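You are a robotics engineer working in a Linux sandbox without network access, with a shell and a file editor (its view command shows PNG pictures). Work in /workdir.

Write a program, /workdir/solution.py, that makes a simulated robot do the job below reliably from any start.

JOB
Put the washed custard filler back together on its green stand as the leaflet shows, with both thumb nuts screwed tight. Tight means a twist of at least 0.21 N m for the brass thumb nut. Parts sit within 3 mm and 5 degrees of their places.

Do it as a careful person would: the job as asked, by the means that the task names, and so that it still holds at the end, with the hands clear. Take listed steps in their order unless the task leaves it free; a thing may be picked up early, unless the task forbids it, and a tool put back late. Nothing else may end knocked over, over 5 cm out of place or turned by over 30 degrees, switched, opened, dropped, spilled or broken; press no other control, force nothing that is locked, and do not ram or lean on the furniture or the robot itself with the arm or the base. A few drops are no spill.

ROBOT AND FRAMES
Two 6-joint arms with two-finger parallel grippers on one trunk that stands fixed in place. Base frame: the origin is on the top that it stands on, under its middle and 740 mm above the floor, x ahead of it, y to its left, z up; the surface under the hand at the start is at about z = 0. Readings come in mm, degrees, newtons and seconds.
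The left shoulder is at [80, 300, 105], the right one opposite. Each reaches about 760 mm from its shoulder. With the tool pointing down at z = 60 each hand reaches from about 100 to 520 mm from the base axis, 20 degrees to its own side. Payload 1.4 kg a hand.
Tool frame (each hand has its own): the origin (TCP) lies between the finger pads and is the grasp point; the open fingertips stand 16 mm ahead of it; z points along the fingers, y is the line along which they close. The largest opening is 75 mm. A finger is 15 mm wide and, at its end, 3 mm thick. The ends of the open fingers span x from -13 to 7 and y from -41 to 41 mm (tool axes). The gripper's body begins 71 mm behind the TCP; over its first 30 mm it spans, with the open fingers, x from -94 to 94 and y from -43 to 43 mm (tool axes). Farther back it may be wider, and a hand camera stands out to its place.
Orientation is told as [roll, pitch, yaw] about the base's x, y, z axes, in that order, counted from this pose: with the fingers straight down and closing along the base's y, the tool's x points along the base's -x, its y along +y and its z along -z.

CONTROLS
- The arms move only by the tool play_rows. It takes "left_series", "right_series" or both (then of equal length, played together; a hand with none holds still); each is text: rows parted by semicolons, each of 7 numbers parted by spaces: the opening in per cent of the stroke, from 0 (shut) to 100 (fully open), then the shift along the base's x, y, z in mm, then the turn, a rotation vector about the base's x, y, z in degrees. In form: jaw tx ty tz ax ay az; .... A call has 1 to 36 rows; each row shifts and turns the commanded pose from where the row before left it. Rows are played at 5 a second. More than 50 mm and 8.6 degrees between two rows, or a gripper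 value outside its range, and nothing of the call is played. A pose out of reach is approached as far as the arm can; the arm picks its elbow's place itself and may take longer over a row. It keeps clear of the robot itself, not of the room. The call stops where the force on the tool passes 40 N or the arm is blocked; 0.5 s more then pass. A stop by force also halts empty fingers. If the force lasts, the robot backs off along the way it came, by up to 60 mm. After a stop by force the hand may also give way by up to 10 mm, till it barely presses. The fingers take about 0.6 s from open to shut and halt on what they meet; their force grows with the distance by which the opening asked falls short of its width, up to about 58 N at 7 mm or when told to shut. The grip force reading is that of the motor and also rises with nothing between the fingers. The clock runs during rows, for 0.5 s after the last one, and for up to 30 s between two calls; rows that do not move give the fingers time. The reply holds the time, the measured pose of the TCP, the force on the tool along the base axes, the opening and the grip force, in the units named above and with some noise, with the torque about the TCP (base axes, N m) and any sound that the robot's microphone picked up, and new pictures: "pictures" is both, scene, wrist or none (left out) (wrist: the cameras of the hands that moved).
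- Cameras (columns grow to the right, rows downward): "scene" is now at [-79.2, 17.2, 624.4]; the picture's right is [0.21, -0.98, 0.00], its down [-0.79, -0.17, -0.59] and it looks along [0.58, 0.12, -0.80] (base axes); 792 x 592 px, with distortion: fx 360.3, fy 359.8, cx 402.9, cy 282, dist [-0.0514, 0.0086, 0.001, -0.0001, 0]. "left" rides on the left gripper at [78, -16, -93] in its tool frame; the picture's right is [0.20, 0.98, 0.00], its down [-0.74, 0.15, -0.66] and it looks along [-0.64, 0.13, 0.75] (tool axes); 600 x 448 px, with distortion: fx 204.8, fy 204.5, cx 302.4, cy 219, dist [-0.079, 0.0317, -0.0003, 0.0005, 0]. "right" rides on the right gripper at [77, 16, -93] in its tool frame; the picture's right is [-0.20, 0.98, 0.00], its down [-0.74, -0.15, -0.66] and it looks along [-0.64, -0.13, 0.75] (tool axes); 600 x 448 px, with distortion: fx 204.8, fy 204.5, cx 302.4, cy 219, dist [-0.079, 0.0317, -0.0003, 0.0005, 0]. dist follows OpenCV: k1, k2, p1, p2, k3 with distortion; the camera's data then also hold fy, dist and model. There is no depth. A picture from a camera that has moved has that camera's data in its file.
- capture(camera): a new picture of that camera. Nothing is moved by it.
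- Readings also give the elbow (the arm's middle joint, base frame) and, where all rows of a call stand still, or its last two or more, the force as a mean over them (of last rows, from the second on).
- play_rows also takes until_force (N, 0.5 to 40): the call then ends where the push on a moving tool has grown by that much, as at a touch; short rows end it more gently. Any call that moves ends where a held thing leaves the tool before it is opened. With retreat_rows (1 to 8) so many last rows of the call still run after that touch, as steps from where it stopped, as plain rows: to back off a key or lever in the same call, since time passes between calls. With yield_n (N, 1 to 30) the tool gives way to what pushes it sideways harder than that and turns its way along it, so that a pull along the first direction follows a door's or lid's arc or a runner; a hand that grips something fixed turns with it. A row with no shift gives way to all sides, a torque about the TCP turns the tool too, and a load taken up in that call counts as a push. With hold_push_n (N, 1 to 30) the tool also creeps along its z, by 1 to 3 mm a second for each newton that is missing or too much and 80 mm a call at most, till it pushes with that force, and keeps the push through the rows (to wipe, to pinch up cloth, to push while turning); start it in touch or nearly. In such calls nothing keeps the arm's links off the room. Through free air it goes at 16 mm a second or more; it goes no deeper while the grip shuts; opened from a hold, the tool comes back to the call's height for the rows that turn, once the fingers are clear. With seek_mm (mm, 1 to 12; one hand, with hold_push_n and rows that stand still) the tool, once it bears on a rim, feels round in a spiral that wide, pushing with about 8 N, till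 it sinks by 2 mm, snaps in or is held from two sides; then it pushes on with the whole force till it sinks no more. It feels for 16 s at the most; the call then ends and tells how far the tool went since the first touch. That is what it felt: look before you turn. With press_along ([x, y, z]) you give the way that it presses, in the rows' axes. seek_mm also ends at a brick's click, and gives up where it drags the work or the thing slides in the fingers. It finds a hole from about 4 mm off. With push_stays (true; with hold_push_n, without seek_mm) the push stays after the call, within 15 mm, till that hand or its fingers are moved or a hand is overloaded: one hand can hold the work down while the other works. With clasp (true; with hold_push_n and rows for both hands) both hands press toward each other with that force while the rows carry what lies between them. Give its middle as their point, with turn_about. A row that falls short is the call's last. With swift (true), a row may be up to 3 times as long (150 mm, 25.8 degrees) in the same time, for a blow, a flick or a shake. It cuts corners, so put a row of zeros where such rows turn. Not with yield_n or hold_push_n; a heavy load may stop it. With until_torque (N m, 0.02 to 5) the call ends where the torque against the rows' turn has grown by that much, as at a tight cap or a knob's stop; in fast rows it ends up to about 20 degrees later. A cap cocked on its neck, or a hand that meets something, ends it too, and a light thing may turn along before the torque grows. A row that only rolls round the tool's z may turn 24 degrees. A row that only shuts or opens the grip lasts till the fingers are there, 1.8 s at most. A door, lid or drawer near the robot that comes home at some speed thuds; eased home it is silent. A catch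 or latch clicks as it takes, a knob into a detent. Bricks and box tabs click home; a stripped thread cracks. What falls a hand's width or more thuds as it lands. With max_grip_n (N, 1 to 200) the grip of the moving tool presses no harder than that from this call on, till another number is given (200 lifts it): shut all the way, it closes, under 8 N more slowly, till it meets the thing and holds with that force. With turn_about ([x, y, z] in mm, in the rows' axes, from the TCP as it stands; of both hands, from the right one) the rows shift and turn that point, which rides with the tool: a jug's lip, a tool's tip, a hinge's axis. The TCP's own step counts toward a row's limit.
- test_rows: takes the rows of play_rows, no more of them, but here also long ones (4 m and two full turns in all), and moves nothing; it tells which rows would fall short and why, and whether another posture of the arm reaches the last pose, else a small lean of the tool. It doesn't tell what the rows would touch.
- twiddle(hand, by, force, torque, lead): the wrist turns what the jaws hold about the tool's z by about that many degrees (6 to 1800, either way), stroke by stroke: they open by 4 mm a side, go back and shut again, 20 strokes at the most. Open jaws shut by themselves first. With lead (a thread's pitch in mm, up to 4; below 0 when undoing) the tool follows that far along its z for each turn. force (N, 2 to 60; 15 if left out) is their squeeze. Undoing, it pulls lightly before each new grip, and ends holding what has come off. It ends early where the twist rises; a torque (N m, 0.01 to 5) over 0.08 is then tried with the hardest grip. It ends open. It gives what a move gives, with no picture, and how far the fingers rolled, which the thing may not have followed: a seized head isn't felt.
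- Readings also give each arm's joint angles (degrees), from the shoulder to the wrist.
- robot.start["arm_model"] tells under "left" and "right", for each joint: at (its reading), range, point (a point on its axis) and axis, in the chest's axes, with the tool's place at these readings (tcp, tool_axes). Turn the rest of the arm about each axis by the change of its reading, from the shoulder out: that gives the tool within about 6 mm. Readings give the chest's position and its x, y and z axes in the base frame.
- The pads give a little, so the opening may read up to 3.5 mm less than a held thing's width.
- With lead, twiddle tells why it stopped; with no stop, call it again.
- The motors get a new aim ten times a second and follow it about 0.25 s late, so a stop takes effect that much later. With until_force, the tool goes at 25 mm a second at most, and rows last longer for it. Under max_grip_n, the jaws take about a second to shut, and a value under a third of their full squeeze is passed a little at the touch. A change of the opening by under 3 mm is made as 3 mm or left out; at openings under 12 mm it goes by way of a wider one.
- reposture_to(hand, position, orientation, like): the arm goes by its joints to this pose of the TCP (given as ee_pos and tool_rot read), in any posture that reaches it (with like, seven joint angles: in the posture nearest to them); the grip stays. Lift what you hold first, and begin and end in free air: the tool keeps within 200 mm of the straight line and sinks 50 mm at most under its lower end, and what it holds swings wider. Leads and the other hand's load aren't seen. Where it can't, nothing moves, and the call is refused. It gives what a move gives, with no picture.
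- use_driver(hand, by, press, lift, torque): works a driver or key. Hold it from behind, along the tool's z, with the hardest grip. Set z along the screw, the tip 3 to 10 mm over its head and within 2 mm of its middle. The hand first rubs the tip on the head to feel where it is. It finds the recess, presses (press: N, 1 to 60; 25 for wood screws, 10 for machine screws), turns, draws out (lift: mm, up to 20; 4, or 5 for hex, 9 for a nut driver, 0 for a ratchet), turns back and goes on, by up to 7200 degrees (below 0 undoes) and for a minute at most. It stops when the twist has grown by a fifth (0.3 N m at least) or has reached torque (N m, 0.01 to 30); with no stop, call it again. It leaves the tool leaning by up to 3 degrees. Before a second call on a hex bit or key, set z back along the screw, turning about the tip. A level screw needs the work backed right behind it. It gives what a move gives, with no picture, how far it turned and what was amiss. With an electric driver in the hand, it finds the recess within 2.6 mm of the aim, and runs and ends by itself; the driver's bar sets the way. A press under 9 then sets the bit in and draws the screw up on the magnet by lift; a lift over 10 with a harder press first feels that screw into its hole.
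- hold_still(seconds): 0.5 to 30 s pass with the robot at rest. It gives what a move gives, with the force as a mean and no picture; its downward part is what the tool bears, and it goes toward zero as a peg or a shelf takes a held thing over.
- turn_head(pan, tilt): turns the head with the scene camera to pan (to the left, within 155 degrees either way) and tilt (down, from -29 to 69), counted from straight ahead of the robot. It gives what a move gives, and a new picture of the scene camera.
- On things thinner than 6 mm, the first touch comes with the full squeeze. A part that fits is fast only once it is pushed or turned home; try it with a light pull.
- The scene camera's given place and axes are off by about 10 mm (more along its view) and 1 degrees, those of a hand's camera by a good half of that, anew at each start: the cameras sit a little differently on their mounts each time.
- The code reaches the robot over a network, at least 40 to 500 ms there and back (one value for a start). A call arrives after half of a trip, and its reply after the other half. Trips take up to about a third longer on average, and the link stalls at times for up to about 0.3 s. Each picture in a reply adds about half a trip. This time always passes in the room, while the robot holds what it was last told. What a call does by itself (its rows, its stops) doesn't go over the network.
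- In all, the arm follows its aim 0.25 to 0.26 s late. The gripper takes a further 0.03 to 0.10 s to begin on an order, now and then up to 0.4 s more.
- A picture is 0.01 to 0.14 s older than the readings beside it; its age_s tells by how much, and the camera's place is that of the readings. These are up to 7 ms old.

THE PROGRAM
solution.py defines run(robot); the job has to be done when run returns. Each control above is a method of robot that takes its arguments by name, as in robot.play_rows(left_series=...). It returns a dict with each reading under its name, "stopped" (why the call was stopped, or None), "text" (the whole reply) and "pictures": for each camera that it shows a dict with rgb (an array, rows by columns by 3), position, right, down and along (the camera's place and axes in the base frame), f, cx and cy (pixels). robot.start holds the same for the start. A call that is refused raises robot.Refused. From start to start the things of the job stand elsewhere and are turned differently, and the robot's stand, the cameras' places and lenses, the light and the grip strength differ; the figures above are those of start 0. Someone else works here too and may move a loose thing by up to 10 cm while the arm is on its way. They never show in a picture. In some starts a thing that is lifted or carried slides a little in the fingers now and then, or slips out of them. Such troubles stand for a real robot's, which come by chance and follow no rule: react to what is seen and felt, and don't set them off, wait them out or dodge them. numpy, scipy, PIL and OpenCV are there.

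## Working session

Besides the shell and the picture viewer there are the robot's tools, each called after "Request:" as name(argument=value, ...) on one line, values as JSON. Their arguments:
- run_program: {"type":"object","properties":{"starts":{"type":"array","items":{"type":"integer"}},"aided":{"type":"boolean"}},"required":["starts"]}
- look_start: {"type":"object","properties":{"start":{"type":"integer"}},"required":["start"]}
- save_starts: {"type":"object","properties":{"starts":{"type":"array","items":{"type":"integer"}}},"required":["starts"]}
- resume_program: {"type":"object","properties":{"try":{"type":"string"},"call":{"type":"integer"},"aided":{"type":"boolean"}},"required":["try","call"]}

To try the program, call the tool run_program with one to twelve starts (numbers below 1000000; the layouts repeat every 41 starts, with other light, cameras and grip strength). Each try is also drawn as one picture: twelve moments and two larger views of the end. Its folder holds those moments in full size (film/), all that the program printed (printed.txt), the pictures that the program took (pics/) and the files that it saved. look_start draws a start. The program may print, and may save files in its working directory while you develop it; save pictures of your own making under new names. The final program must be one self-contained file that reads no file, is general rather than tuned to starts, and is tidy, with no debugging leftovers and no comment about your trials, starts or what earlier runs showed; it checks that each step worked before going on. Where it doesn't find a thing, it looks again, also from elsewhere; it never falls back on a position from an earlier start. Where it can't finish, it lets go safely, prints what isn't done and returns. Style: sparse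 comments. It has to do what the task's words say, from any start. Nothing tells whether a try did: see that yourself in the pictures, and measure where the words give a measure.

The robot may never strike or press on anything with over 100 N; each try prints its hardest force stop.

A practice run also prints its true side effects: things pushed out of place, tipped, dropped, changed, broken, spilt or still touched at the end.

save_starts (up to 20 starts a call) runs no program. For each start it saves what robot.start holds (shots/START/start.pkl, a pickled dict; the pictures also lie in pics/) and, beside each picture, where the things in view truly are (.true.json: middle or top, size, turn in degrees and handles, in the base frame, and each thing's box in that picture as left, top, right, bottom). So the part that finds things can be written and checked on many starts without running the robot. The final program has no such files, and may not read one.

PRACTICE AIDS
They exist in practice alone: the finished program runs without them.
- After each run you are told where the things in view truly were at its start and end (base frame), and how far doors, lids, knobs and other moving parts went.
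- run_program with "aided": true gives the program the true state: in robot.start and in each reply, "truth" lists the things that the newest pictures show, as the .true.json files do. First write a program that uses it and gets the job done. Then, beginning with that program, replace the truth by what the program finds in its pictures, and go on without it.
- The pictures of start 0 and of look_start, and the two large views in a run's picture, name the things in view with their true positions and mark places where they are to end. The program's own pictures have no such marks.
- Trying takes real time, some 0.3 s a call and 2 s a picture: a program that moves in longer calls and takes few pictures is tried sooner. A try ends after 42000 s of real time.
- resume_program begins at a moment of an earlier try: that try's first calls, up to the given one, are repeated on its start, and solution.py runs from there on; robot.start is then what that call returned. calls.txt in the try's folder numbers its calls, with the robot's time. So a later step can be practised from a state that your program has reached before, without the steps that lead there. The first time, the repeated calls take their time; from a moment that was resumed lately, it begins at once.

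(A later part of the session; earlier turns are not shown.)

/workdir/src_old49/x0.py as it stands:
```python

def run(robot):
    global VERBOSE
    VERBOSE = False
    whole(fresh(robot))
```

```bash
cd /workdir && cat src/p5*.py
```

```text
# ---------------------------------------------------------------- what is where

# Kind: how many, height of its foot, height and size of its coloured patch, least edge and colour match.
KINDS = {
    'gasket': (1, 16, 20, (52, 272), .6, .5), 'plate': (1, 16, 22, (52, 272), .52, .4),
    'rack': (1, 0, 40, (111, 200), .5, .5), 'bar': (1, 3, 15, (28, 200), .5, .35),
    'valve': (3, 24, 55, (18, 18), .33, .3), 'piston': (3, 0, 25, (44, 44), .48, .45),
    'barrel': (3, 0, 31, (48, 48), .5, .5), 'nut': (2, 0, 12, (28, 28), .7, .4),
    'nozzle': (3, 0, 51, (32, 32), .52, .35),
}
STRIPS = ('gasket', 'plate', 'bar')
# How far each kind is tipped over in the ways that it can come to rest.
ATTITUDES = {'gasket': (0,), 'plate': (0,), 'rack': (0,), 'bar': (0, 90, 45, -45), 'valve': (84, 180),
             'piston': (0, 80, 112), 'barrel': (0, 90), 'nut': (0, 90, 180), 'nozzle': (0, 78, 180)}
LEVELS = (0, 8, 16, 46, 84, 152)


def lying(kind, tilt):
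    """The pose of a part that rests on z = 0, tipped so far, with its middle over the origin."""
    shape, R = SHAPES[kind], about(1, tilt)
    return pose([*-(R @ shape.centre)[:2], -(shape.corners @ R[2]).min()], R)


def leeway(kind, M, sigma):
    """The covariance of a resting part's pose, given that of its place."""
    if kind in STRIPS or kind == 'rack':
        axes = np.kron(np.eye(2), about(2, heading(M[:3, 1]) - 90))
        roll, pitch = {'bar': (8, 2), 'rack': (.4, .4)}.get(kind, (1.5, 1))
        return axes @ spread(sigma, sigma, 3, pitch, roll, max(sigma / 3, 1.5)) @ axes.T
    if abs(M[2, 2]) > .9:
        return spread(sigma, sigma, 1, .4, .4, .1)
    return spread(sigma, sigma, 1, 3, 3, 3 + sigma)


class Part:
    def __init__(self, kind, M, match=0.):
        self.kind, self.shape, self.pose, self.match = kind, SHAPES[kind], M, match
        self.seat = self.arm = self.origin = None
        self.home = self.doubted = False
        self.seen_from, self.failed = np.inf, []

    def middle(self):
        return apply(self.pose, self.shape.centre)

    def over(self, tool):
        """How far the part stands above the finger ends."""
        return apply(self.pose, self.shape.corners)[:, 2].max() - apply(tool, [0, 0, 16])[2]


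class Obstacles:
    """Bodies (shape, pose) or (shape, pose, extra room to be left)."""

    def __init__(self, bodies):
        self.shapes = [body[0] for body in bodies]
        self.local = np.array([inverse(body[1]) for body in bodies])
        self.room = np.array([sum(body[2:]) for body in bodies])
        self.low, self.high = (np.array([getattr(s, end) for s in self.shapes]) for end in ('low', 'high'))

    def gap(self, bodies, enough=30., floor=True):
        """The least distance of the bodies from these obstacles and from the table."""
        least = enough
        for shape, M in bodies:
            if floor:
                least = min(least, apply(M, shape.corners)[:, 2].min())
            c = (self.local @ M @ np.r_[shape.centre, 1])[:, :3]
            for k in np.flatnonzero(length(c - c.clip(self.low, self.high)) - shape.radius < max(least, 0) + self.room):
                X, reach = apply(self.local[k] @ M, shape.surface()), max(least, 0) + self.room[k]
                X = X[((X > self.low[k] - reach) & (X < self.high[k] + reach)).all(1)]
                if len(X):
                    least = min(least, self.shapes[k].gap(X).min() - self.room[k])
        return least


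class World:
    def __init__(self, robot):
        self.robot, self.calibration = robot, Calibration()
        self.arms = [Arm(robot, name, self.calibration) for name in SIDES]
        self.parts, self.fixtures, self.ghosts = [], {}, []
        self.has_stand, self.bound = False, 470.

    def bodies(self, skip=(), stand=True):
        """Everything known but the arms' moving links."""
        M = self.calibration.stand()
        for part in self.parts:
            if part.arm:
                part.pose = part.arm.tool() @ part.arm.grip
            elif part.seat is not None:
                part.pose = M @ part.seat
        return [*((PEDESTAL, self.calibration.base(side) @ pose([60, 300 * side, 0])) for side in SIDES.values()), *self.fixtures.values(),
                *[(STAND, M)] * (stand and self.has_stand), *((p.shape, p.pose) for p in self.parts if p not in skip)]

    def obstacles(self, arm, skip=(), other_at=None):
        """What an arm has to keep off, with the room that the robot's own guard asks for."""
        other = self.arms[arm is self.arms[0]].bodies(other_at)
        things = [(shape, M, 20 * (shape is PEDESTAL)) for shape, M in self.bodies([arm.held, *skip])]
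        return [*things, *((*body, 35) for body in other), (MAST, pose(), 14), (WALL, pose([300, self.bound, 0]))]

    def keep_bound(self):
        """The arms stay within a hand's width of where things are known to stand."""
        self.bound = max([self.bound] + [part.middle()[1] + part.shape.radius / 2 + 52 for part in self.parts])

    def scene_view(self, picture):
        given = pose(picture['position'], Rotation.from_matrix(
            np.transpose([picture[axis] for axis in ('right', 'down', 'along')])).as_matrix())
        view = View(picture, given)
        view.eye = lambda x: given @ nudge(pose(), x[Calibration.SCENE])
        view.own, view.blurred = [body for arm in self.arms for body in arm.bodies()], True
        return view

    def wrist_view(self, arm):
        view = View(arm.picture(), pose())
        view.eye, view.blurred = arm.eye(), False
        view.pose = view.eye(self.calibration.x)
        view.mounted = [shape for shape, _ in arm.hand(pose(), arm.opening)[:2]]
        view.side, view.own = arm.side, self.arms[arm is self.arms[0]].bodies()
        return view

    def prepare(self, view, skip=(), stand=True):
        view.pose = view.eye(self.calibration.x)
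        view.bodies = view.own + self.bodies([*skip, *(part for part in self.parts if part.doubted)], stand)
        if not view.blurred:
            tool = view.pose @ inverse(self.calibration.mount(view.side))
            view.bodies += [(shape, tool) for shape in view.mounted]
        return view

    def gauge_gripper(self, arm):
        known = self.calibration
        return known.measure(View(arm.picture(), pose()), gripper_edges(arm.side, arm.opening),
                             lambda x: known.mount(arm.side, x), lambda x: pose())

    def gauge(self, view):
        known = self.calibration
        return known.measure(self.prepare(view, stand=False), STAND, view.eye, known.stand, .4)

    def find_stand(self, view):
        self.prepare(view, stand=False)
        for x, y, yaw in patches(view, 'green', 8, (70, 280), 3):
            M = locate([view], STAND, pose([x, y, 0], about(2, yaw)), spread(15, 20, 6, .5, .5, 4), count=800)
            if min(quality([view], STAND, M)[:2]) > .45:
                known = self.calibration
                known.origin, known.x[known.STAND] = pose([*M[:2, 3], 0], about(2, heading(M[:3, 0]))), 0
                known.loosen(30, 6)
                self.has_stand = True
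                return self.gauge(view)
        return False

    def find_leaflet(self, view):
        shape, found = LEAFLET, []
        self.fixtures.pop('leaflet', None)
        self.prepare(view)
        for x, y in product(range(450, 700, 50), range(-300, 400, 60)):
            M = search([view], shape, pose([x, y, 0]), spread(20, 25, 1, .3, .3, 2), 150, 3)
            edge, _, share = quality([view], shape, M)
            found.append((edge * min(share, .7), len(found), M))
        score, _, M = max(found)
        if score > .25:
            self.fixtures['leaflet'] = shape, locate([view], shape, M, spread(5, 5, 1, .3, .3, 1))
        return score > .25

    def find_rails(self, views):
        plate = next(part for part in self.parts if part.kind == 'plate')
        for view in views:
            self.prepare(view)
        starts = [pose([*plate.pose[:2, 3], 0], plate.pose[:3, :3] @ about(2, yaw)) for yaw in (0, 180)]
        found = [locate(views, RAILS, M, spread(15, 15, .5, .2, .2, 2)) for M in starts]
        M = max(found, key=lambda M: sum(quality(views, RAILS, M)[:2]))
        if quality(views, RAILS, M)[0] > .4:
            self.fixtures['rails'] = RAILS, M

    def count(self, kind):
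        return sum(part.kind == kind and not part.doubted for part in self.parts)

    def missing(self):
        return [kind for kind, (count, *_) in KINDS.items() if self.count(kind) < count]

    def match(self, view, kind, M, expected=False):
        """How well a part of this kind at M fits the picture; below 1 it is not there."""
        edge, colour, share = quality([view], SHAPES[kind], M)
        edge, colour = edge / KINDS[kind][4], colour / KINDS[kind][5]
        if kind == 'nozzle':
            return (edge + .25 * (min(colour, 1.2) - .5)) * min(1, share / .55)
        return max(min(edge, (edge + colour) / 2, 1.3 * colour), .8 * edge * expected) * min(1, share / .45)

    def guesses(self, view, kind, X, yaw):
        """Poses in which a part could rest on the ray through X, in groups; the usual one comes first."""
        shape, eye = SHAPES[kind], view.pose[:3, 3]
        slides = [pose([0, y, 0]) for y in (STATIONS if kind in STRIPS else [0])]
        yield [pose([*X[:2], KINDS[kind][1]], about(2, yaw)) @ slide for slide in slides]
        flats = Obstacles([body for body in self.bodies([p for p in self.parts if p.doubted]) if body[0].planes])
        for tilt, level in product(ATTITUDES[kind], LEVELS):
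            rest = lying(kind, tilt)
            spot = eye + (X - eye) * (level + apply(rest, shape.painted.centre)[2] - eye[2]) / (X[2] - eye[2])
            under, over = (flats.gap([(DOT, pose([*spot[:2], level + z]))], 1, False) for z in (-2, 6))
            if (not level or under < 0 < over) and (tilt or abs(level - KINDS[kind][1]) > 4):
                yaws = range(0, 360, 45) if tilt % 180 and kind not in STRIPS else [yaw]
                yield [pose([*spot[:2], level], about(2, way)) @ rest for way in yaws]

    def candidates(self, view, kind):
        """The best fitting part for each patch of the kind's colour."""
        shape, (height, size) = SHAPES[kind], KINDS[kind][2:4]
        for x, y, yaw in patches(view, shape.colour, height, size, 3 if size[1] > 60 else 8):
            best = Part(kind, pose())
            for group in self.guesses(view, kind, np.array([x, y, height]), yaw):
                rough = [search([view], shape, M, leeway(kind, M, 8 + size[1] / 30), 60 + size[1], 2) for M in group]
                for M in sorted(rough, key=lambda M: merit(view, shape, M))[-2:]:
                    M = locate([view], shape, M, leeway(kind, M, 4), count=100, rounds=2)
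                    best = max(best, Part(kind, M, self.match(view, kind, M)), key=lambda part: part.match)
                if best.match > 1.4:
                    break
            yield best

    def discover(self, view, kind):
        for part in sorted(self.candidates(self.prepare(view), kind), key=lambda part: -part.match):
            skip = [p for p in self.parts if p.doubted or (p.kind, kind) == ('rack', 'valve')]
            known, middle = Obstacles([(MAST, pose(), 15), *self.bodies(skip)]), part.middle()
            alone = known.gap([(part.shape, part.pose)], 0, False) > -10 and known.gap([(DOT, pose(middle))], 1, False) > 0
            ghosts = sum(k == kind and length(X - middle) < 25 for k, X in self.ghosts)
            if part.match > 1 + .15 * ghosts and self.count(kind) < KINDS[kind][0] and alone:
                self.adopt(part)

    def adopt(self, part):
        doubted = [p for p in self.parts if p.kind == part.kind and p.doubted]
        if doubted:
            old = min(doubted, key=lambda p: length(p.middle() - part.middle()))
            part.failed = old.failed
            self.parts.remove(old)
        self.parts.append(part)
        self.keep_bound()

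    def doubt(self, part):
        """Marks a part as missing; its last place stays an obstacle till it is found."""
        self.ghosts.append((part.kind, part.middle()))
        if part.pose[2, 3] > 40:
            part.pose = pose([*part.pose[:2, 3], 0], part.pose[:3, :3])
        part.doubted, part.seat, part.home = True, None, False

    def scan(self, view):
        for kind in self.missing():
            self.discover(view, kind)
            if kind == 'plate' and self.count('plate') and 'rails' not in self.fixtures:
                self.find_rails([view])

    def refine(self, view, part, sigma):
        """Looks for a loose part near where it was seen; tells whether it is there."""
        self.prepare(view, [p for p in self.parts if p is part or (p.kind, part.kind) == ('valve', 'rack')])
        starts = [part.pose @ pose([0, y, 0]) for y in (STATIONS if part.kind in STRIPS and sigma > 7 else [0])]
        found = [locate([view], part.shape, M, leeway(part.kind, M, sigma), count=40 * sigma + 100) for M in starts]
        M = max(found, key=lambda M: merit(view, part.shape, M) - length(M[:3, 3] - part.pose[:3, 3]) / 1500)
        match = self.match(view, part.kind, M, True)
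        if match > .9:
            part.pose, part.match = M, match
        return match > .9

    def review(self, view, reach=330):
        """Improves the loose parts that a hand's picture shows well."""
        for part in self.parts:
            distance = length(part.middle() - view.pose[:3, 3])
            if part.seat is None and part.arm is None and not part.doubted and distance < min(reach, part.seen_from + 30):
                if visible_edges(self.prepare(view, [part]), part.shape, part.pose)[2] > .6:
                    if self.refine(view, part, 6):
                        part.seen_from = distance

    def weigh(self, view, arm):
        """Measures how the held part sits in the fingers; tells whether it was seen there."""
        part, tool = arm.held, view.pose @ inverse(self.calibration.mount(arm.side))
        self.prepare(view, [part])
        expected = tool @ arm.taken
        lever = np.eye(6)
        lever[:3, 3:] = np.radians(np.cross(np.eye(3), expected[:3, 3] - apply(tool, PAD)).T)
        lever = lever @ np.kron(np.eye(2), tool[:3, :3])
        snug, slid = (lever @ spread(*s) @ lever.T for s in ((1.2, .4, 1, 1, 2.5, 1), (5, .6, 5, 1.5, 10, 1.5)))
        M = fit([view], part.shape, tool @ arm.grip, expected, snug, (3, 2, 2))[0]
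        N = locate([view], part.shape, tool @ arm.grip, slid, count=600, rounds=5)
        near, far = (quality([view], part.shape, option)[0] for option in (M, N))
        if far > near + .06:
            M, near = N, far
            arm.taken = inverse(tool) @ N
        if near > .3:
            arm.grip = inverse(tool) @ M
        return near > .3

    def seated(self, view, part, seat, proud):
        """Where the part is in the stand's frame, if it is seen on its seat or up to so far above it."""
        self.prepare(view, [part])
        stand, found = self.calibration.stand(), [(0, 0, None)]
        for height in np.arange(0, proud + 1, 5.):
            M = locate([view], part.shape, stand @ shifted(seat, height * UP), spread(.8, .8, 3, 1, 1, .3),
                       count=150, rounds=3)
            edge, colour, share = quality([view], part.shape, M)
            M = inverse(stand) @ M
            if edge > .33 and colour > .1 and M[2, 3] > seat[2, 3] - 3:
                found.append((edge + .6 * colour, len(found), M))
        return max(found)[2]
```

```bash
cd /workdir && cat src/p6*.py src/dev.py src/x0.py src/x1.py
```

```text
# ---------------------------------------------------------------- planning

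PARK = np.array([0., -55., 75., 75., 90., 0.])
# Width in the fingers, how low they reach on it, their squeeze, how far off its guides still catch it, and
# the height of its foot where it meets them, where it is let go and where it sits.
Fit = namedtuple('Fit', 'width reach squeeze catch entry release seat')
FITS = {
    'gasket': Fit(52, -3, 30, 1.2, STUD_TOP, 85, SHELF), 'nozzle': Fit(32, 37.5, 25, 4, 84, 73, 48),
    'valve': Fit(18, 24.5, 25, 3.5, 99, 88, 77.3), 'barrel': Fit(43, 38, 22, 3, 99, 84, 84),
    'plate': Fit(52, -4, 200, 1.2, STUD_TOP, 146, 146), 'nut': Fit(28, 3.5, 30, 2, STUD_TOP, 159.5, 159.5),
    'piston': Fit(16, 46, 40, 2.3, 152, 118.6, 118.6), 'bar': Fit(28, 2.5, 50, 2.3, 205.6, 188.1, 188.1),
}
CLAMPED, PITCH, THREAD_END = 152, 1.25, 140
TILTS = (10, 17, 24, 31, 38, 45, 53)
LEAN = 8


def parked(arm):
    return abs(arm.angles() - PARK).max() < 8


def facing(yaw, tilt, roll=0):
    return about(2, yaw) @ about(1, -tilt) @ about(0, roll) @ FLIP


def tip_depth(R):
    """How far the finger ends reach below the pads' middle."""
    return -min((R @ ([x, 0, z] - PAD))[2] for z, xs, _ in FINGER[:3] for x in xs)


def holding(kind, yaw, tilt, along=0):
    """The tool's pose in a part's own frame."""
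    R = facing(yaw, tilt)
    return pose([0, along, FITS[kind].reach + min(tip_depth(R), 11.5)] - R @ PAD, R)


def width(kind, grip):
    """The width between the pads of a part whose pose in the tool's frame is grip."""
    return 18 if kind == 'bar' and abs(grip[1, 2]) > .7 else FITS[kind].width


class Planner:
    def __init__(self, world, arm, skip=(), other_at=None):
        self.world, self.arm = world, arm
        bodies = world.obstacles(arm, skip, other_at)
        self.obstacles, self.for_upper = Obstacles(bodies), Obstacles([b for b in bodies if b[0] is not PEDESTAL])
        self.for_load = Obstacles([body[:2] for body in bodies])

    def gap(self, q, opening, enough=25., fingers_up=0., load=True):
        arm = self.arm
        tips, *rest, upper, fore, wrist = arm.bodies(q, opening)
        hand = [(tips[0], shifted(tips[1], fingers_up * UP)), *rest, wrist]
        least = self.for_upper.gap([upper], self.obstacles.gap([*hand, fore], enough), False)
        if load and arm.held:
            hand.append((arm.held.shape, tips[1] @ arm.grip))
            least = self.for_load.gap(hand[-1:], least)
        return Obstacles([(*upper, 14)]).gap(hand, least, False)

    def passable(self, stops, margin, ends):
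        arm = self.arm
        path = np.vstack([np.linspace(a, b, int(abs(b - a).max() / 2.5) + 2)[1:] for a, b in zip(stops, stops[1:])])
        tips = np.array([forward(arm.side, q)[:3, 3] for q in (stops[0], *path)])
        along = np.cumsum(length(np.diff(tips, axis=0)))
        need = np.minimum(margin, np.minimum(ends[0] + .2 * along, ends[1] + .2 * (along[-1] - along)) - 2)
        return all(self.gap(path[k], arm.span(), need[k] + 1) >= need[k] for k in RNG.permutation(len(path)))

    def route(self, goal, margin=25.):
        arm = self.arm
        start = arm.angles()
        ends = [self.gap(q, arm.span(), margin) for q in (start, goal)]
        options = [[start, goal]]
        for k in range(240):
            raised = np.zeros((2, 6))
            raised[:, 1:4] = RNG.uniform([-45, -35, -20], [5, 30, 15], (2, 3)) * (k + 12) / 150
            raised[:, 4:] = RNG.normal(0, k / 12, (2, 2))
            between = np.array([RNG.uniform(0, .15), RNG.uniform(.85, 1)] if k % 3 else [RNG.uniform(.1, .9)])
            vias = start + np.outer(between, goal - start) + raised[:len(between)]
            options.append([start, *arm.within(vias), goal])
        options.sort(key=lambda stops: length(np.diff(stops, axis=0) * [1, 1, 1, .6, .5, .3]).sum())
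        for allowed in (margin, margin / 2, 6):
            for stops in options:
                if self.passable(stops, allowed, ends):
                    return stops
        raise Trouble(f'no free way for the {arm.name} arm')

    def vantage(self, points, earlier=(), margin=35., distances=(150, 360)):
        """A posture from which the hand's camera sees most of the points, unlike the earlier ones."""
        arm, world = self.arm, self.world
        middle, mount = points.mean(0), world.calibration.mount(arm.side)
        outward, tools = heading(arm.outward(middle)), []
        for yaw, tilt, roll, x, y, far in RNG.uniform((-100, -35, -45, -.6, -.8, distances[0]),
                                                      (100, 50, 45, .6, -.2, distances[1]), (3000, 6)):
            R, ray = facing(outward + yaw, tilt, roll), np.array([x, y, 1])
            tools.append(pose(middle - R @ apply(mount, far * ray / length(ray)), R))
        tools = np.array(tools)
        qs = arm.solve(tools)
        usable = (arm.room(qs) > 4) & (tools[:, 2, 3] > 125)
        view, ranked = View(world.robot.start['pictures'][arm.name], pose()), []
        around = [body for body in world.bodies(stand=False) if body[0].high[2] > 100]
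        for M, q in zip(tools[usable][:200], qs[usable]):
            view.pose, view.bodies = M @ mount, arm.hand(M, arm.opening)[:2] + around
            novelty = min([length((q - other) * [1.5, 1.5, 1.5, 1.5, 1, .6]) for other in earlier] + [90])
            score = view.shows(points).mean() + novelty / 200 - length(view.pose[:3, 3] - middle) / 800
            ranked.append((score, tuple(q)))
        for _, q in sorted(ranked, reverse=True):
            if self.gap(np.array(q), arm.opening, margin + 1) > margin:
                return np.array(q)
        raise Trouble(f'the {arm.name} hand has nowhere to look from')

    def strain(self, tools, rise, kind=None):
        """How awkward each tool pose is, with room to rise from it; inf where out of reach."""
        arm, raised = self.arm, tools + pose(rise * UP) - pose()
        q = arm.solve(tools)
        low, high = arm.room(q), arm.room(arm.solve(raised))
        leaning = arm.room(arm.solve(arm.leaned(raised, LEAN, PAD, kind in STRIPS)))
        cost = (14 - np.minimum(low, high)).clip(0, 30) + abs(q[:, 4] - 90) / 5 + abs(q[:, 5]) / 20
        return np.where((low > 2) & (np.maximum(high, leaning) > 2), cost + 12 * (high < 2), np.inf)

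    def crowding(self, M, opening, rise, kind=None):
        """How tight it is round the hand on its way up from M; inf where it would touch."""
        least = 16.
        for z in np.linspace(0, rise, int(rise / 25) + 2):
            q = self.arm.solve(self.arm.eased(shifted(M, z * UP), LEAN, PAD, kind in STRIPS))
            least = self.gap(q, opening, least, 7., False)
            if not least >= 4:
                return np.inf
        return 120 * (1 / least - 1 / 16)

    def best(self, tools, opening, rise, kind=None, extra=0.):
        """Cost and index of the best of these tool poses."""
        costs, found = self.strain(tools, rise, kind) + extra, (np.inf, None)
        for k in np.argsort(costs):
            if costs[k] >= found[0] - 2:
                break
            cost = costs[k] + self.crowding(tools[k], opening, rise, kind)
            if cost < found[0]:
                found = cost, k
        return found

    def setting(self, kind, grip, places, rise):
        """Cost and index of the best of these poses for a part that is held so."""
        return self.best(places @ inverse(grip), width(kind, grip) + 12, rise, kind)


@lru_cache(maxsize=None)
def strip_holds(kind):
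    shape, holds = SHAPES[kind], []
    offsets = {'gasket': (12, 30, 48, 66), 'plate': (12, 28, 44), 'bar': (15, 30, 44, 58)}[kind]
    for tilt, along, yaw, roll in product((-38, -35, -31, -24, -17, 0, 28, 35, *TILTS),
                                          (0, *offsets, *np.negative(offsets)), (-90, 90), (0, -90, 90)):
        M = pose(shape.centre, about(1, roll)) @ pose(-shape.centre) @ holding(kind, yaw, tilt, along)
        hand = [(palm(1), M), (camera(1), M), (camera(-1), M)]
        if (kind == 'bar' or not roll) and Obstacles([(shape, pose())]).gap(hand, 7, False) > 6:
            holds.append((abs(tilt) + abs(along) / (2 if kind == 'plate' else 5), M))
    return holds


def grasps(part):
    """Families of tool poses on a part, each with a cost; one family holds it the same way."""
    kind, M = part.kind, part.pose
    if kind in STRIPS:
        families = [(cost, [hold]) for cost, hold in strip_holds(kind)]
    elif abs(M[2, 2]) > .9:
        families = [(abs(tilt) + 15 * (tilt < 10), [holding(kind, yaw, tilt + 180 * (M[2, 2] < 0))
                                                    for yaw in range(0, 360, 15)])
                    for tilt in (-38, -31, -22, -12, 0, *TILTS)]
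    else:
        families = [(abs(tilt), [holding(kind, heading(M[2, :2]) + yaw, tilt) for yaw in (0, -15, 15, 180, 165, 195)])
                    for tilt in range(-130, 131, 10)]
    for cost, holds in families:
        tools = M @ np.array(holds)
        sunk = np.array([1.2 + tip_depth(T[:3, :3]) - apply(T, PAD)[2] for T in tools]).clip(0)
        tools[:, 2, 3] += sunk
        usable = (sunk < 10) & (tools[:, 2, 2] < -.5)
        for failed in part.failed:
            usable &= abs(tools - failed)[:, :3, :3].max((1, 2)) > .2
        if usable.any():
            yield cost, tools[usable]


def settings(kind, seat):
    """The poses in which a part sits equally well."""
    return np.array([seat @ pose(R=about(2, yaw)) for yaw in range(0, 360, 180 if kind in STRIPS else 15)])


def plan_move(world, part, places, rise, arms=None):
    """Cost, arm and grasp of the best way to bring the part to one of the places."""
    kind, found = part.kind, (np.inf, None, None)
    for arm in arms or world.arms:
        planner, options = Planner(world, arm, [part], PARK), []
        for cost, tools in grasps(part):
            bound = cost + planner.strain(tools, 40, kind).min()
            if bound < found[0]:
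                ends = places @ inverse(part.pose) @ tools[0]
                options.append((bound + planner.strain(ends, rise, kind).min(), cost, tools))
        for bound, cost, tools in sorted(options, key=lambda option: option[0]):
            if bound >= found[0] - 2:
                break
            pick, k = planner.best(tools, width(kind, inverse(tools[0]) @ part.pose) + 18, 40, kind)
            if k is not None:
                cost += pick + planner.setting(kind, inverse(tools[k]) @ part.pose, places, rise)[0]
                if cost < found[0]:
                    found = cost, arm, tools[k]
    return found


def rests(world, part):
    """Free places to put a part down, the handiest first; each is a set of like poses."""
    kind, shape = part.kind, part.shape
    things = Obstacles([(MAST, pose()), *(body for body in world.bodies([part]) if body[0] is not RAILS)])
    if kind in STRIPS and 'rails' in world.fixtures:
        for yaw, y, x in product((0, -20, 20), (0, -20, 20), (-90, -50, 0, 50)):
            M = world.fixtures['rails'][1] @ pose([x, y, RAILS.high[2]], about(2, yaw))
            if things.gap([(shape, M)], 21, False) > 20:
                yield settings(kind, M)
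    things, spots = Obstacles([(MAST, pose()), *world.bodies([part])]), []
    for x, y in product(range(150, 520, 25), range(-300, int(world.bound) - 80, 25)):
        room = things.gap([(DOT, pose([x, y, 10]))], 90, False)
        if room > 50:
            spots.append((length([x - 280, y]) / 6 - room, x, y))
    taken = []
    for _, x, y in sorted(spots):
        if len(taken) < 8 and all(length([x - a, y - b]) > 70 for a, b in taken):
            taken.append((x, y))
    for tilt, (x, y) in product(ATTITUDES[kind][:1 if kind in STRIPS else 2], taken):
        for yaw in range(0, 360, 30) if tilt or kind in STRIPS else [0]:
            M = pose([x, y, 0], about(2, yaw)) @ lying(kind, tilt)
            if (tilt or kind != 'valve') and things.gap([(shape, M)], 21, False) > 20:
                yield settings(kind, M)


def onward(world, part, stops, places, rise):
    """Whether the part could be brought to one of the places if it were put down at these stops."""
    state = part.pose, part.arm, part.failed
    part.pose, part.arm, part.failed = stops[0], None, []
    cost = plan_move(world, part, places, rise)[0]
    part.pose, part.arm, part.failed = state
    return cost < np.inf


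def plan_strokes(world, arm, nut, seat):
    """Sweep, tilt and starting yaw of the widest clockwise stroke that the arm can give a nut on this seat.
    Sweeps are whole facets of the knurl, so that a new grip does not turn the nut."""
    planner, found = Planner(world, arm, [nut], PARK), (0, 0, 0)
    for tilt in TILTS[:6]:
        tools = np.array([seat @ holding('nut', yaw, tilt) for yaw in range(0, -360, -5)])
        low, high = arm.solve(tools), arm.solve(tools + pose(8 * UP) - pose())
        ok = np.minimum(arm.room(low), arm.room(high)) > 4
        ok[ok] = [planner.gap(q, FITS['nut'].width + 14, 8, 7., False) > 7 for q in low[ok]]
        run = best = 0
        for k, free in enumerate(np.tile(ok, 2)):
            run = (run + 5) * free
            if run > best:
                best, middle = run, run / 2 - 2.5 - 5 * k
        sweep = min((best - 5) // 30 * 30, 120)
        if sweep > found[0]:
            found = sweep, tilt, middle + sweep / 2
    return found


# ---- dev hooks
import pickle, time, os, sys
np.set_printoptions(precision=2, suppress=True, linewidth=190)
REC = []
def draw(view, items, scale=1.5):
    im = cv2.resize(np.uint8(view.image[..., ::-1].clip(0, 255)), None, fx=scale, fy=scale, interpolation=cv2.INTER_CUBIC)
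    for shape, M, col in items:
        for u in (view.project(visible_edges(view, shape, M)[0]) + .5) * scale - .5:
            if 0 <= u[0] < im.shape[1] - 1 and 0 <= u[1] < im.shape[0] - 1: im[int(round(u[1])), int(round(u[0]))] = col
    return im
class Spy:
    def __init__(s, robot, calls=0): s.truth = []; s.r, s.start, s.Refused, s.calls, s.t, s.pics = robot, robot.start, robot.Refused, calls, 0, 0
    def note(s, T):
        s.truth = T
        with open('truth.pkl', 'ab') as f: pickle.dump((s.calls, s.pics, T), f)
    def __getattr__(s, name):
        if name.startswith('_'): raise AttributeError(name)
        def call(**kw):
            if time.time() - T0 > CAP or s.t > SIMCAP: raise RuntimeError('cap')
            r = getattr(s.r, name)(**kw); s.calls += 1; s.t = r.get('time_s', s.t); s.pics += bool(r.get('pictures'))
            if r.get('truth'): s.note(r['truth'])
            if r.get('stopped') and 'torque' not in r['stopped'] or any('reach' in k or 'sound' in k or 'heard' in k for k in r): say('!!', name, r.get('stopped'), {k: str(v)[:100] for k, v in r.items() if 'reach' in k or 'sound' in k or 'heard' in k})
            return r
        return call
SPY = None; T0 = time.time(); CAP = 1500; SIMCAP = 1e9
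import builtins, re, traceback
def say(*a):
    with open('log.txt', 'a') as f: builtins.print('[%d %.0fs p%d]' % (SPY.calls, SPY.t, SPY.pics), *a, file=f)
    if ECHO: builtins.print(*a)
ECHO = False
def print(*a):
    say('>>', *a); REC.append('%d %s' % (SPY.calls, ' '.join(map(str, a))[:70]))
def shape_key(shape):
    for k in ('STAND', 'PEDESTAL', 'RAILS', 'LEAFLET', 'LINKS[0]', 'LINKS[1]', 'LINKS[2]', 'palm(1)', 'palm(-1)', 'camera(1)', 'camera(-1)', *('SHAPES["%s"]' % k for k in SHAPES)):
        if eval(k) is shape: return k
    return 'fingers(%d)' % round(2 * (shape.high[1] - 27))
def keep(tag, view, **more):
    d = dict(tag=tag, image=np.uint8(view.image.clip(0, 255).round()), raw=view.raw, pose=view.pose, focal=view.focal, middle=view.middle, lens=view.lens, call=SPY.calls, truth=SPY.truth, bodies=[(shape_key(s), M) for s, M in view.bodies], **more)
    d.pop('image'); os.makedirs('v', exist_ok=True); pickle.dump(d, open('v/%03d_%s.pkl' % (view.n, tag), 'wb'))
def snap(tag, view, items):
    os.makedirs('o', exist_ok=True); cv2.imwrite('o/%03d_%s.jpg' % (view.n, tag), draw(view, items), [1, 93])
_vi = View.__init__
def vi(s, picture, *a): _vi(s, picture, *a); s.raw = np.asarray(picture['rgb']); s.n = SPY.pics if SPY else 0
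View.__init__ = vi
_g = World.gauge
def g(s, view):
    before = inverse(view.eye(s.calibration.x)) @ s.calibration.stand(); ok = _g(s, view); M = s.calibration.stand()
    if VERBOSE or not ok: say('gauge', ok, np.array(quality([view], STAND, M)), 'jump', offset(view.pose @ before, M), 'stand', M[:2, 3], round(heading(M[:3, 0]), 2))
    snap('stand', view, [(STAND, M, (0, 255, 255))]); view.maps.clear(); return ok
World.gauge = g
_r = World.refine
def r(s, view, part, sigma):
    before = part.pose; ok = _r(s, view, part, sigma)
    if sigma != 6 and (VERBOSE or not ok): say('refine', part.kind, ok, np.array(quality([view], part.shape, part.pose)), 'at', part.pose[:3, 3], 'lean %.1f' % lean(part.pose), 'jump', offset(part.pose, before))
    if sigma != 6: snap(part.kind, view, [(part.shape, part.pose, (0, 255, 255))]); keep(part.kind, view, M=part.pose)
    return ok
World.refine = r
_s = Arm.settle
def st(s, M, *a, **k):
    n = SPY.calls; ok = _s(s, M, *a, **k)
    if VERBOSE: say('settle', SPY.calls - n, offset(s.tool(), M))
    return ok
Arm.settle = st
_w = World.weigh
def wg(s, view, arm):
    g0 = arm.grip; ok = _w(s, view, arm); M = view.pose @ inverse(s.calibration.mount(arm.side)) @ arm.grip; F = inverse(s.calibration.stand()) @ M
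    if VERBOSE or not ok: say('weigh', arm.held.kind, ok, np.array(quality([view], arm.held.shape, M)), 'jump', offset(arm.grip, g0), 'foot', F[:3, 3], 'up', np.degrees(F[:2, 2]))
    snap('held', view, [(arm.held.shape, M, (0, 255, 255))]); keep('held_' + arm.held.kind, view, M=M, tool=M @ inverse(arm.grip), opening=arm.opening, side=arm.side); return ok
World.weigh = wg
_se = World.seated
def se(s, view, part, seat, proud):
    r = _se(s, view, part, seat, proud); M = s.calibration.stand() @ (seat if r is None else r)
    say('   q', part.kind, r is not None, np.array(quality([view], part.shape, M)))
    snap('seat', view, [(part.shape, M, (0, 255, 255))]); keep('seat_' + part.kind, view, M=M, S=s.calibration.stand(), seat=seat); return r
World.seated = se
_p = Arm.play
def pl(s, aims=(), still=0, **k):
    ok = _p(s, aims, still, **k)
    with open('plays.pkl', 'ab') as f: pickle.dump(dict(call=SPY.calls, side=s.side, aim=s.aim, q=s.q, force=s.force, moment=s.moment, foot=inverse(s.calibration.stand()) @ s.tool() @ (s.grip if s.held else pose(PAD)), held=s.held and s.held.kind, ok=ok, still=still), f)
    if VERBOSE and (s.held or 'max_grip_n' in k):
        F = inverse(s.calibration.stand()) @ s.tool() @ s.grip if s.held else s.tool()
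        say('   play', s.name[0], 'foot' if s.held else 'tool', F[:3, 3], np.degrees(F[:2, 2]).round(1), 'yaw %.1f' % heading(F[:3, 0]), 'pull', s.pull().round(1), 'F', s.force, 'op', s.opening, s.reply[s.name + '_grasp_force'])
    return ok
Arm.play = pl
_pm = plan_move
def plan_move(world, part, places, rise, arms=None):
    t = time.process_time(); r = _pm(world, part, places, rise, arms)
    if VERBOSE and arms: say('plan', part.kind, part.pose[:2, 3].round(), 'cost %.0f' % r[0], '' if r[1] is None else (r[1].name, r[1].solve(r[2]).round(), holdinfo(part, r[2])), '%.1fs' % (time.process_time() - t))
    return r
def holdinfo(part, T):
    H = inverse(part.pose) @ T; t = np.degrees(np.arctan2(-H[2, 0], -H[2, 2]))
    return '%.0f' % t + ('/%.0f' % apply(H, PAD)[1] if part.kind in STRIPS else '') + 'f' * bool(abs(H[2, 1]) > .7)
VERBOSE = True
def inventory(w): say('parts', [(p.kind, *p.pose[:3, 3].round().astype(int).tolist(), round(float(p.match), 1)) for p in w.parts], 'missing', w.missing(), list(w.fixtures))
def checkpoint(job, tag):
    w = job.world
    d = dict(clamped=job.clamped, calls=SPY.calls, pics=SPY.pics, cal=job.calibration.__dict__, has=w.has_stand, bound=w.bound, start=job.robot.start,
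             parts=[{k: (v.name if k == 'arm' and v else v) for k, v in p.__dict__.items() if k != 'shape'} for p in w.parts], fixtures={k: v[1] for k, v in w.fixtures.items()},
             arms=[{k: v for k, v in a.__dict__.items() if k not in ('robot', 'calibration', 'held', 'reply')} for a in job.arms])
    pickle.dump(d, open('ck_%s.pkl' % tag, 'wb')); say('checkpoint', tag)
def restore(robot, path):
    global SPY
    d = pickle.load(open(path, 'rb')); SPY = Spy(robot, d['calls']); SPY.pics = d['pics']; SPY.start = d['start']; job = Job(SPY); w = job.world
    job.calibration.__dict__.update(d['cal']); w.has_stand, w.bound = d['has'], d['bound']; w.fixtures = {k: (dict(rails=RAILS, leaflet=LEAFLET)[k], M) for k, M in d['fixtures'].items()}
    for a, e in zip(job.arms, d['arms']): a.sent = forward(a.side, e['aim']); a.__dict__.update(e); a.reply = {}
    for e in d['parts']:
        p = Part(e['kind'], e['pose']); p.__dict__.update(e); w.parts.append(p)
        if p.arm: p.arm = [a for a in job.arms if a.name == p.arm][0]; p.arm.held = p
    job.clamped = d.get('clamped', False); w.ready = 1
    return job
def fresh(robot):
    global SPY
    SPY = Spy(robot); return Job(SPY)
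def truths(job, name='', zmin=-99):
    T = {(t['name'].split()[-1], *[round(v, 1) for v in t['centre']], round(t['tilt'])) for a in job.arms for t in a.reply.get('truth', []) if name in t['name'] and t['centre'][2] > zmin}
    return sorted(T)
def logged(cls, name, show=lambda a, r: r):
    f = getattr(cls, name)
    def w(*a, **k):
        r = f(*a, **k); say(name, show(a, r)); return r
    setattr(cls, name, w)
logged(Job, 'on_seat', lambda a, r: (a[2].kind, float(a[3][1, 3]), r if r is None else round(float(r), 1)))
logged(Job, 'push'); logged(Screwer, 'run_down', lambda a, r: (r, a[0].arm.name, a[0].sweep, a[0].tilt, a[0].nut.seat[2, 3].round(2))); logged(Screwer, 'tighten', lambda a, r: round(r))
logged(Job, 'pick', lambda a, r: (a[1].kind, r.name, a[1].origin[:3, 3].round().tolist(), holdinfo(Part(a[1].kind, r.grip), pose())))
logged(Job, 'put_down')
logged(Job, 'enter', lambda a, r: (a[1].held.kind, offset(r, a[2])[[0, 1, 5]].round(1))); logged(Job, 'lower', lambda a, r: a[0].foot(a[1])[:3, 3].round(1))
_fo = Arm.follow
def fo(s, path, *a, **k):
    u = s.unsure; ok = _fo(s, path, *a, **k)
    with open('follow.pkl', 'ab') as f: pickle.dump(dict(call=SPY.calls, side=s.side, miss=offset(s.tool(), s.reach(path[-1])), dq=s.angles() - path[-1], q=s.q, pull=s.pull(), n=len(path), held=s.held and s.held.kind, ok=ok, unsure=u, room=s.room(path[-1])), f)
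    return ok
Arm.follow = fo
_ad = World.adopt
def ad(s, part):
    if getattr(s, 'ready', 0): say('adopt', part.kind, part.middle().round(), 'lean %.0f match %.2f' % (lean(part.pose), part.match))
    _ad(s, part)
World.adopt = ad
_sc = World.scan
def sc(s, view):
    m = s.missing(); t = time.process_time(); _sc(s, view)
    if m:
        say('scan', 'head' if view.blurred else 'hand', m, '->', s.missing(), '%.1fs' % (time.process_time() - t))
        snap('scan', s.prepare(view, s.parts), [(p.shape, p.pose, (0, 0, 255) if p.doubted else (0, 255, 255)) for p in s.parts]); keep('scan', view, blurred=view.blurred)
    view.maps.clear()
World.scan = sc
_su = Worker.survey
def su(s):
    if not getattr(s.world, 'ready', 0): _su(s); inventory(s.world); checkpoint(s, 'ready'); s.world.ready = 1
Worker.survey = su
_fi = Job.fill
def fi(s, kind):
    if s.free(kind) or kind == 'nut' and not s.clamped: _fi(s, kind); checkpoint(s, kind)
    if kind == UNTIL: raise Trouble('until')
Job.fill = fi
UNTIL = None
_run, _Job = run, Job
def whole(job):
    global Job
    Job = lambda robot: job
    try: _run(SPY)
    except Exception: say(traceback.format_exc()); REC.append(traceback.format_exc()[-120:])
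    builtins.print(' | '.join(REC)[-500:], 'cpu %.0f wall %.0f rss %d' % (time.process_time(), time.time() - T0, __import__('resource').getrusage(0).ru_maxrss / 1000))

def run(robot):
    global VERBOSE, UNTIL, CAP
    VERBOSE = False; UNTIL = 'plate'; CAP = 1300
    whole(fresh(robot))

def run(robot):
    global VERBOSE
    VERBOSE = False; job = fresh(robot); arm = job.arms[1]; out = []
    def go(tag, path):
        aims, ways = arm.aims(path); q0 = arm.q; arm.play(aims, 1); out.append((tag, arm.aim.copy(), arm.q.copy(), ways, q0, np.array(path)))
    n = 0
    while n < 22:
        M = pose(RNG.uniform([180, -480, 110], [600, -270, 200]), facing(RNG.uniform(-70, 70), RNG.uniform(5, 40))); q = joints(-1, M)
        if not arm.room(q) > 5 or M[0, 3] > 450 and M[1, 3] > -330: continue
        n += 1
        go('travel', arm.swing([arm.angles(), arm.run_up(shifted(M, 6 * UP))[0]]))
        for k in range(2):
            start, goal = arm.run_up(M)
            back = np.linspace(arm.angles(), start, int(abs(start - arm.angles()).max() / 1.5) + 3)[1:]
            go('settle', [*back, *np.linspace(start, goal, 6)])
        go('down', arm.straight(M, shifted(M, -20 * UP), 3))
    pickle.dump(out, open('out.pkl', 'wb'))
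```

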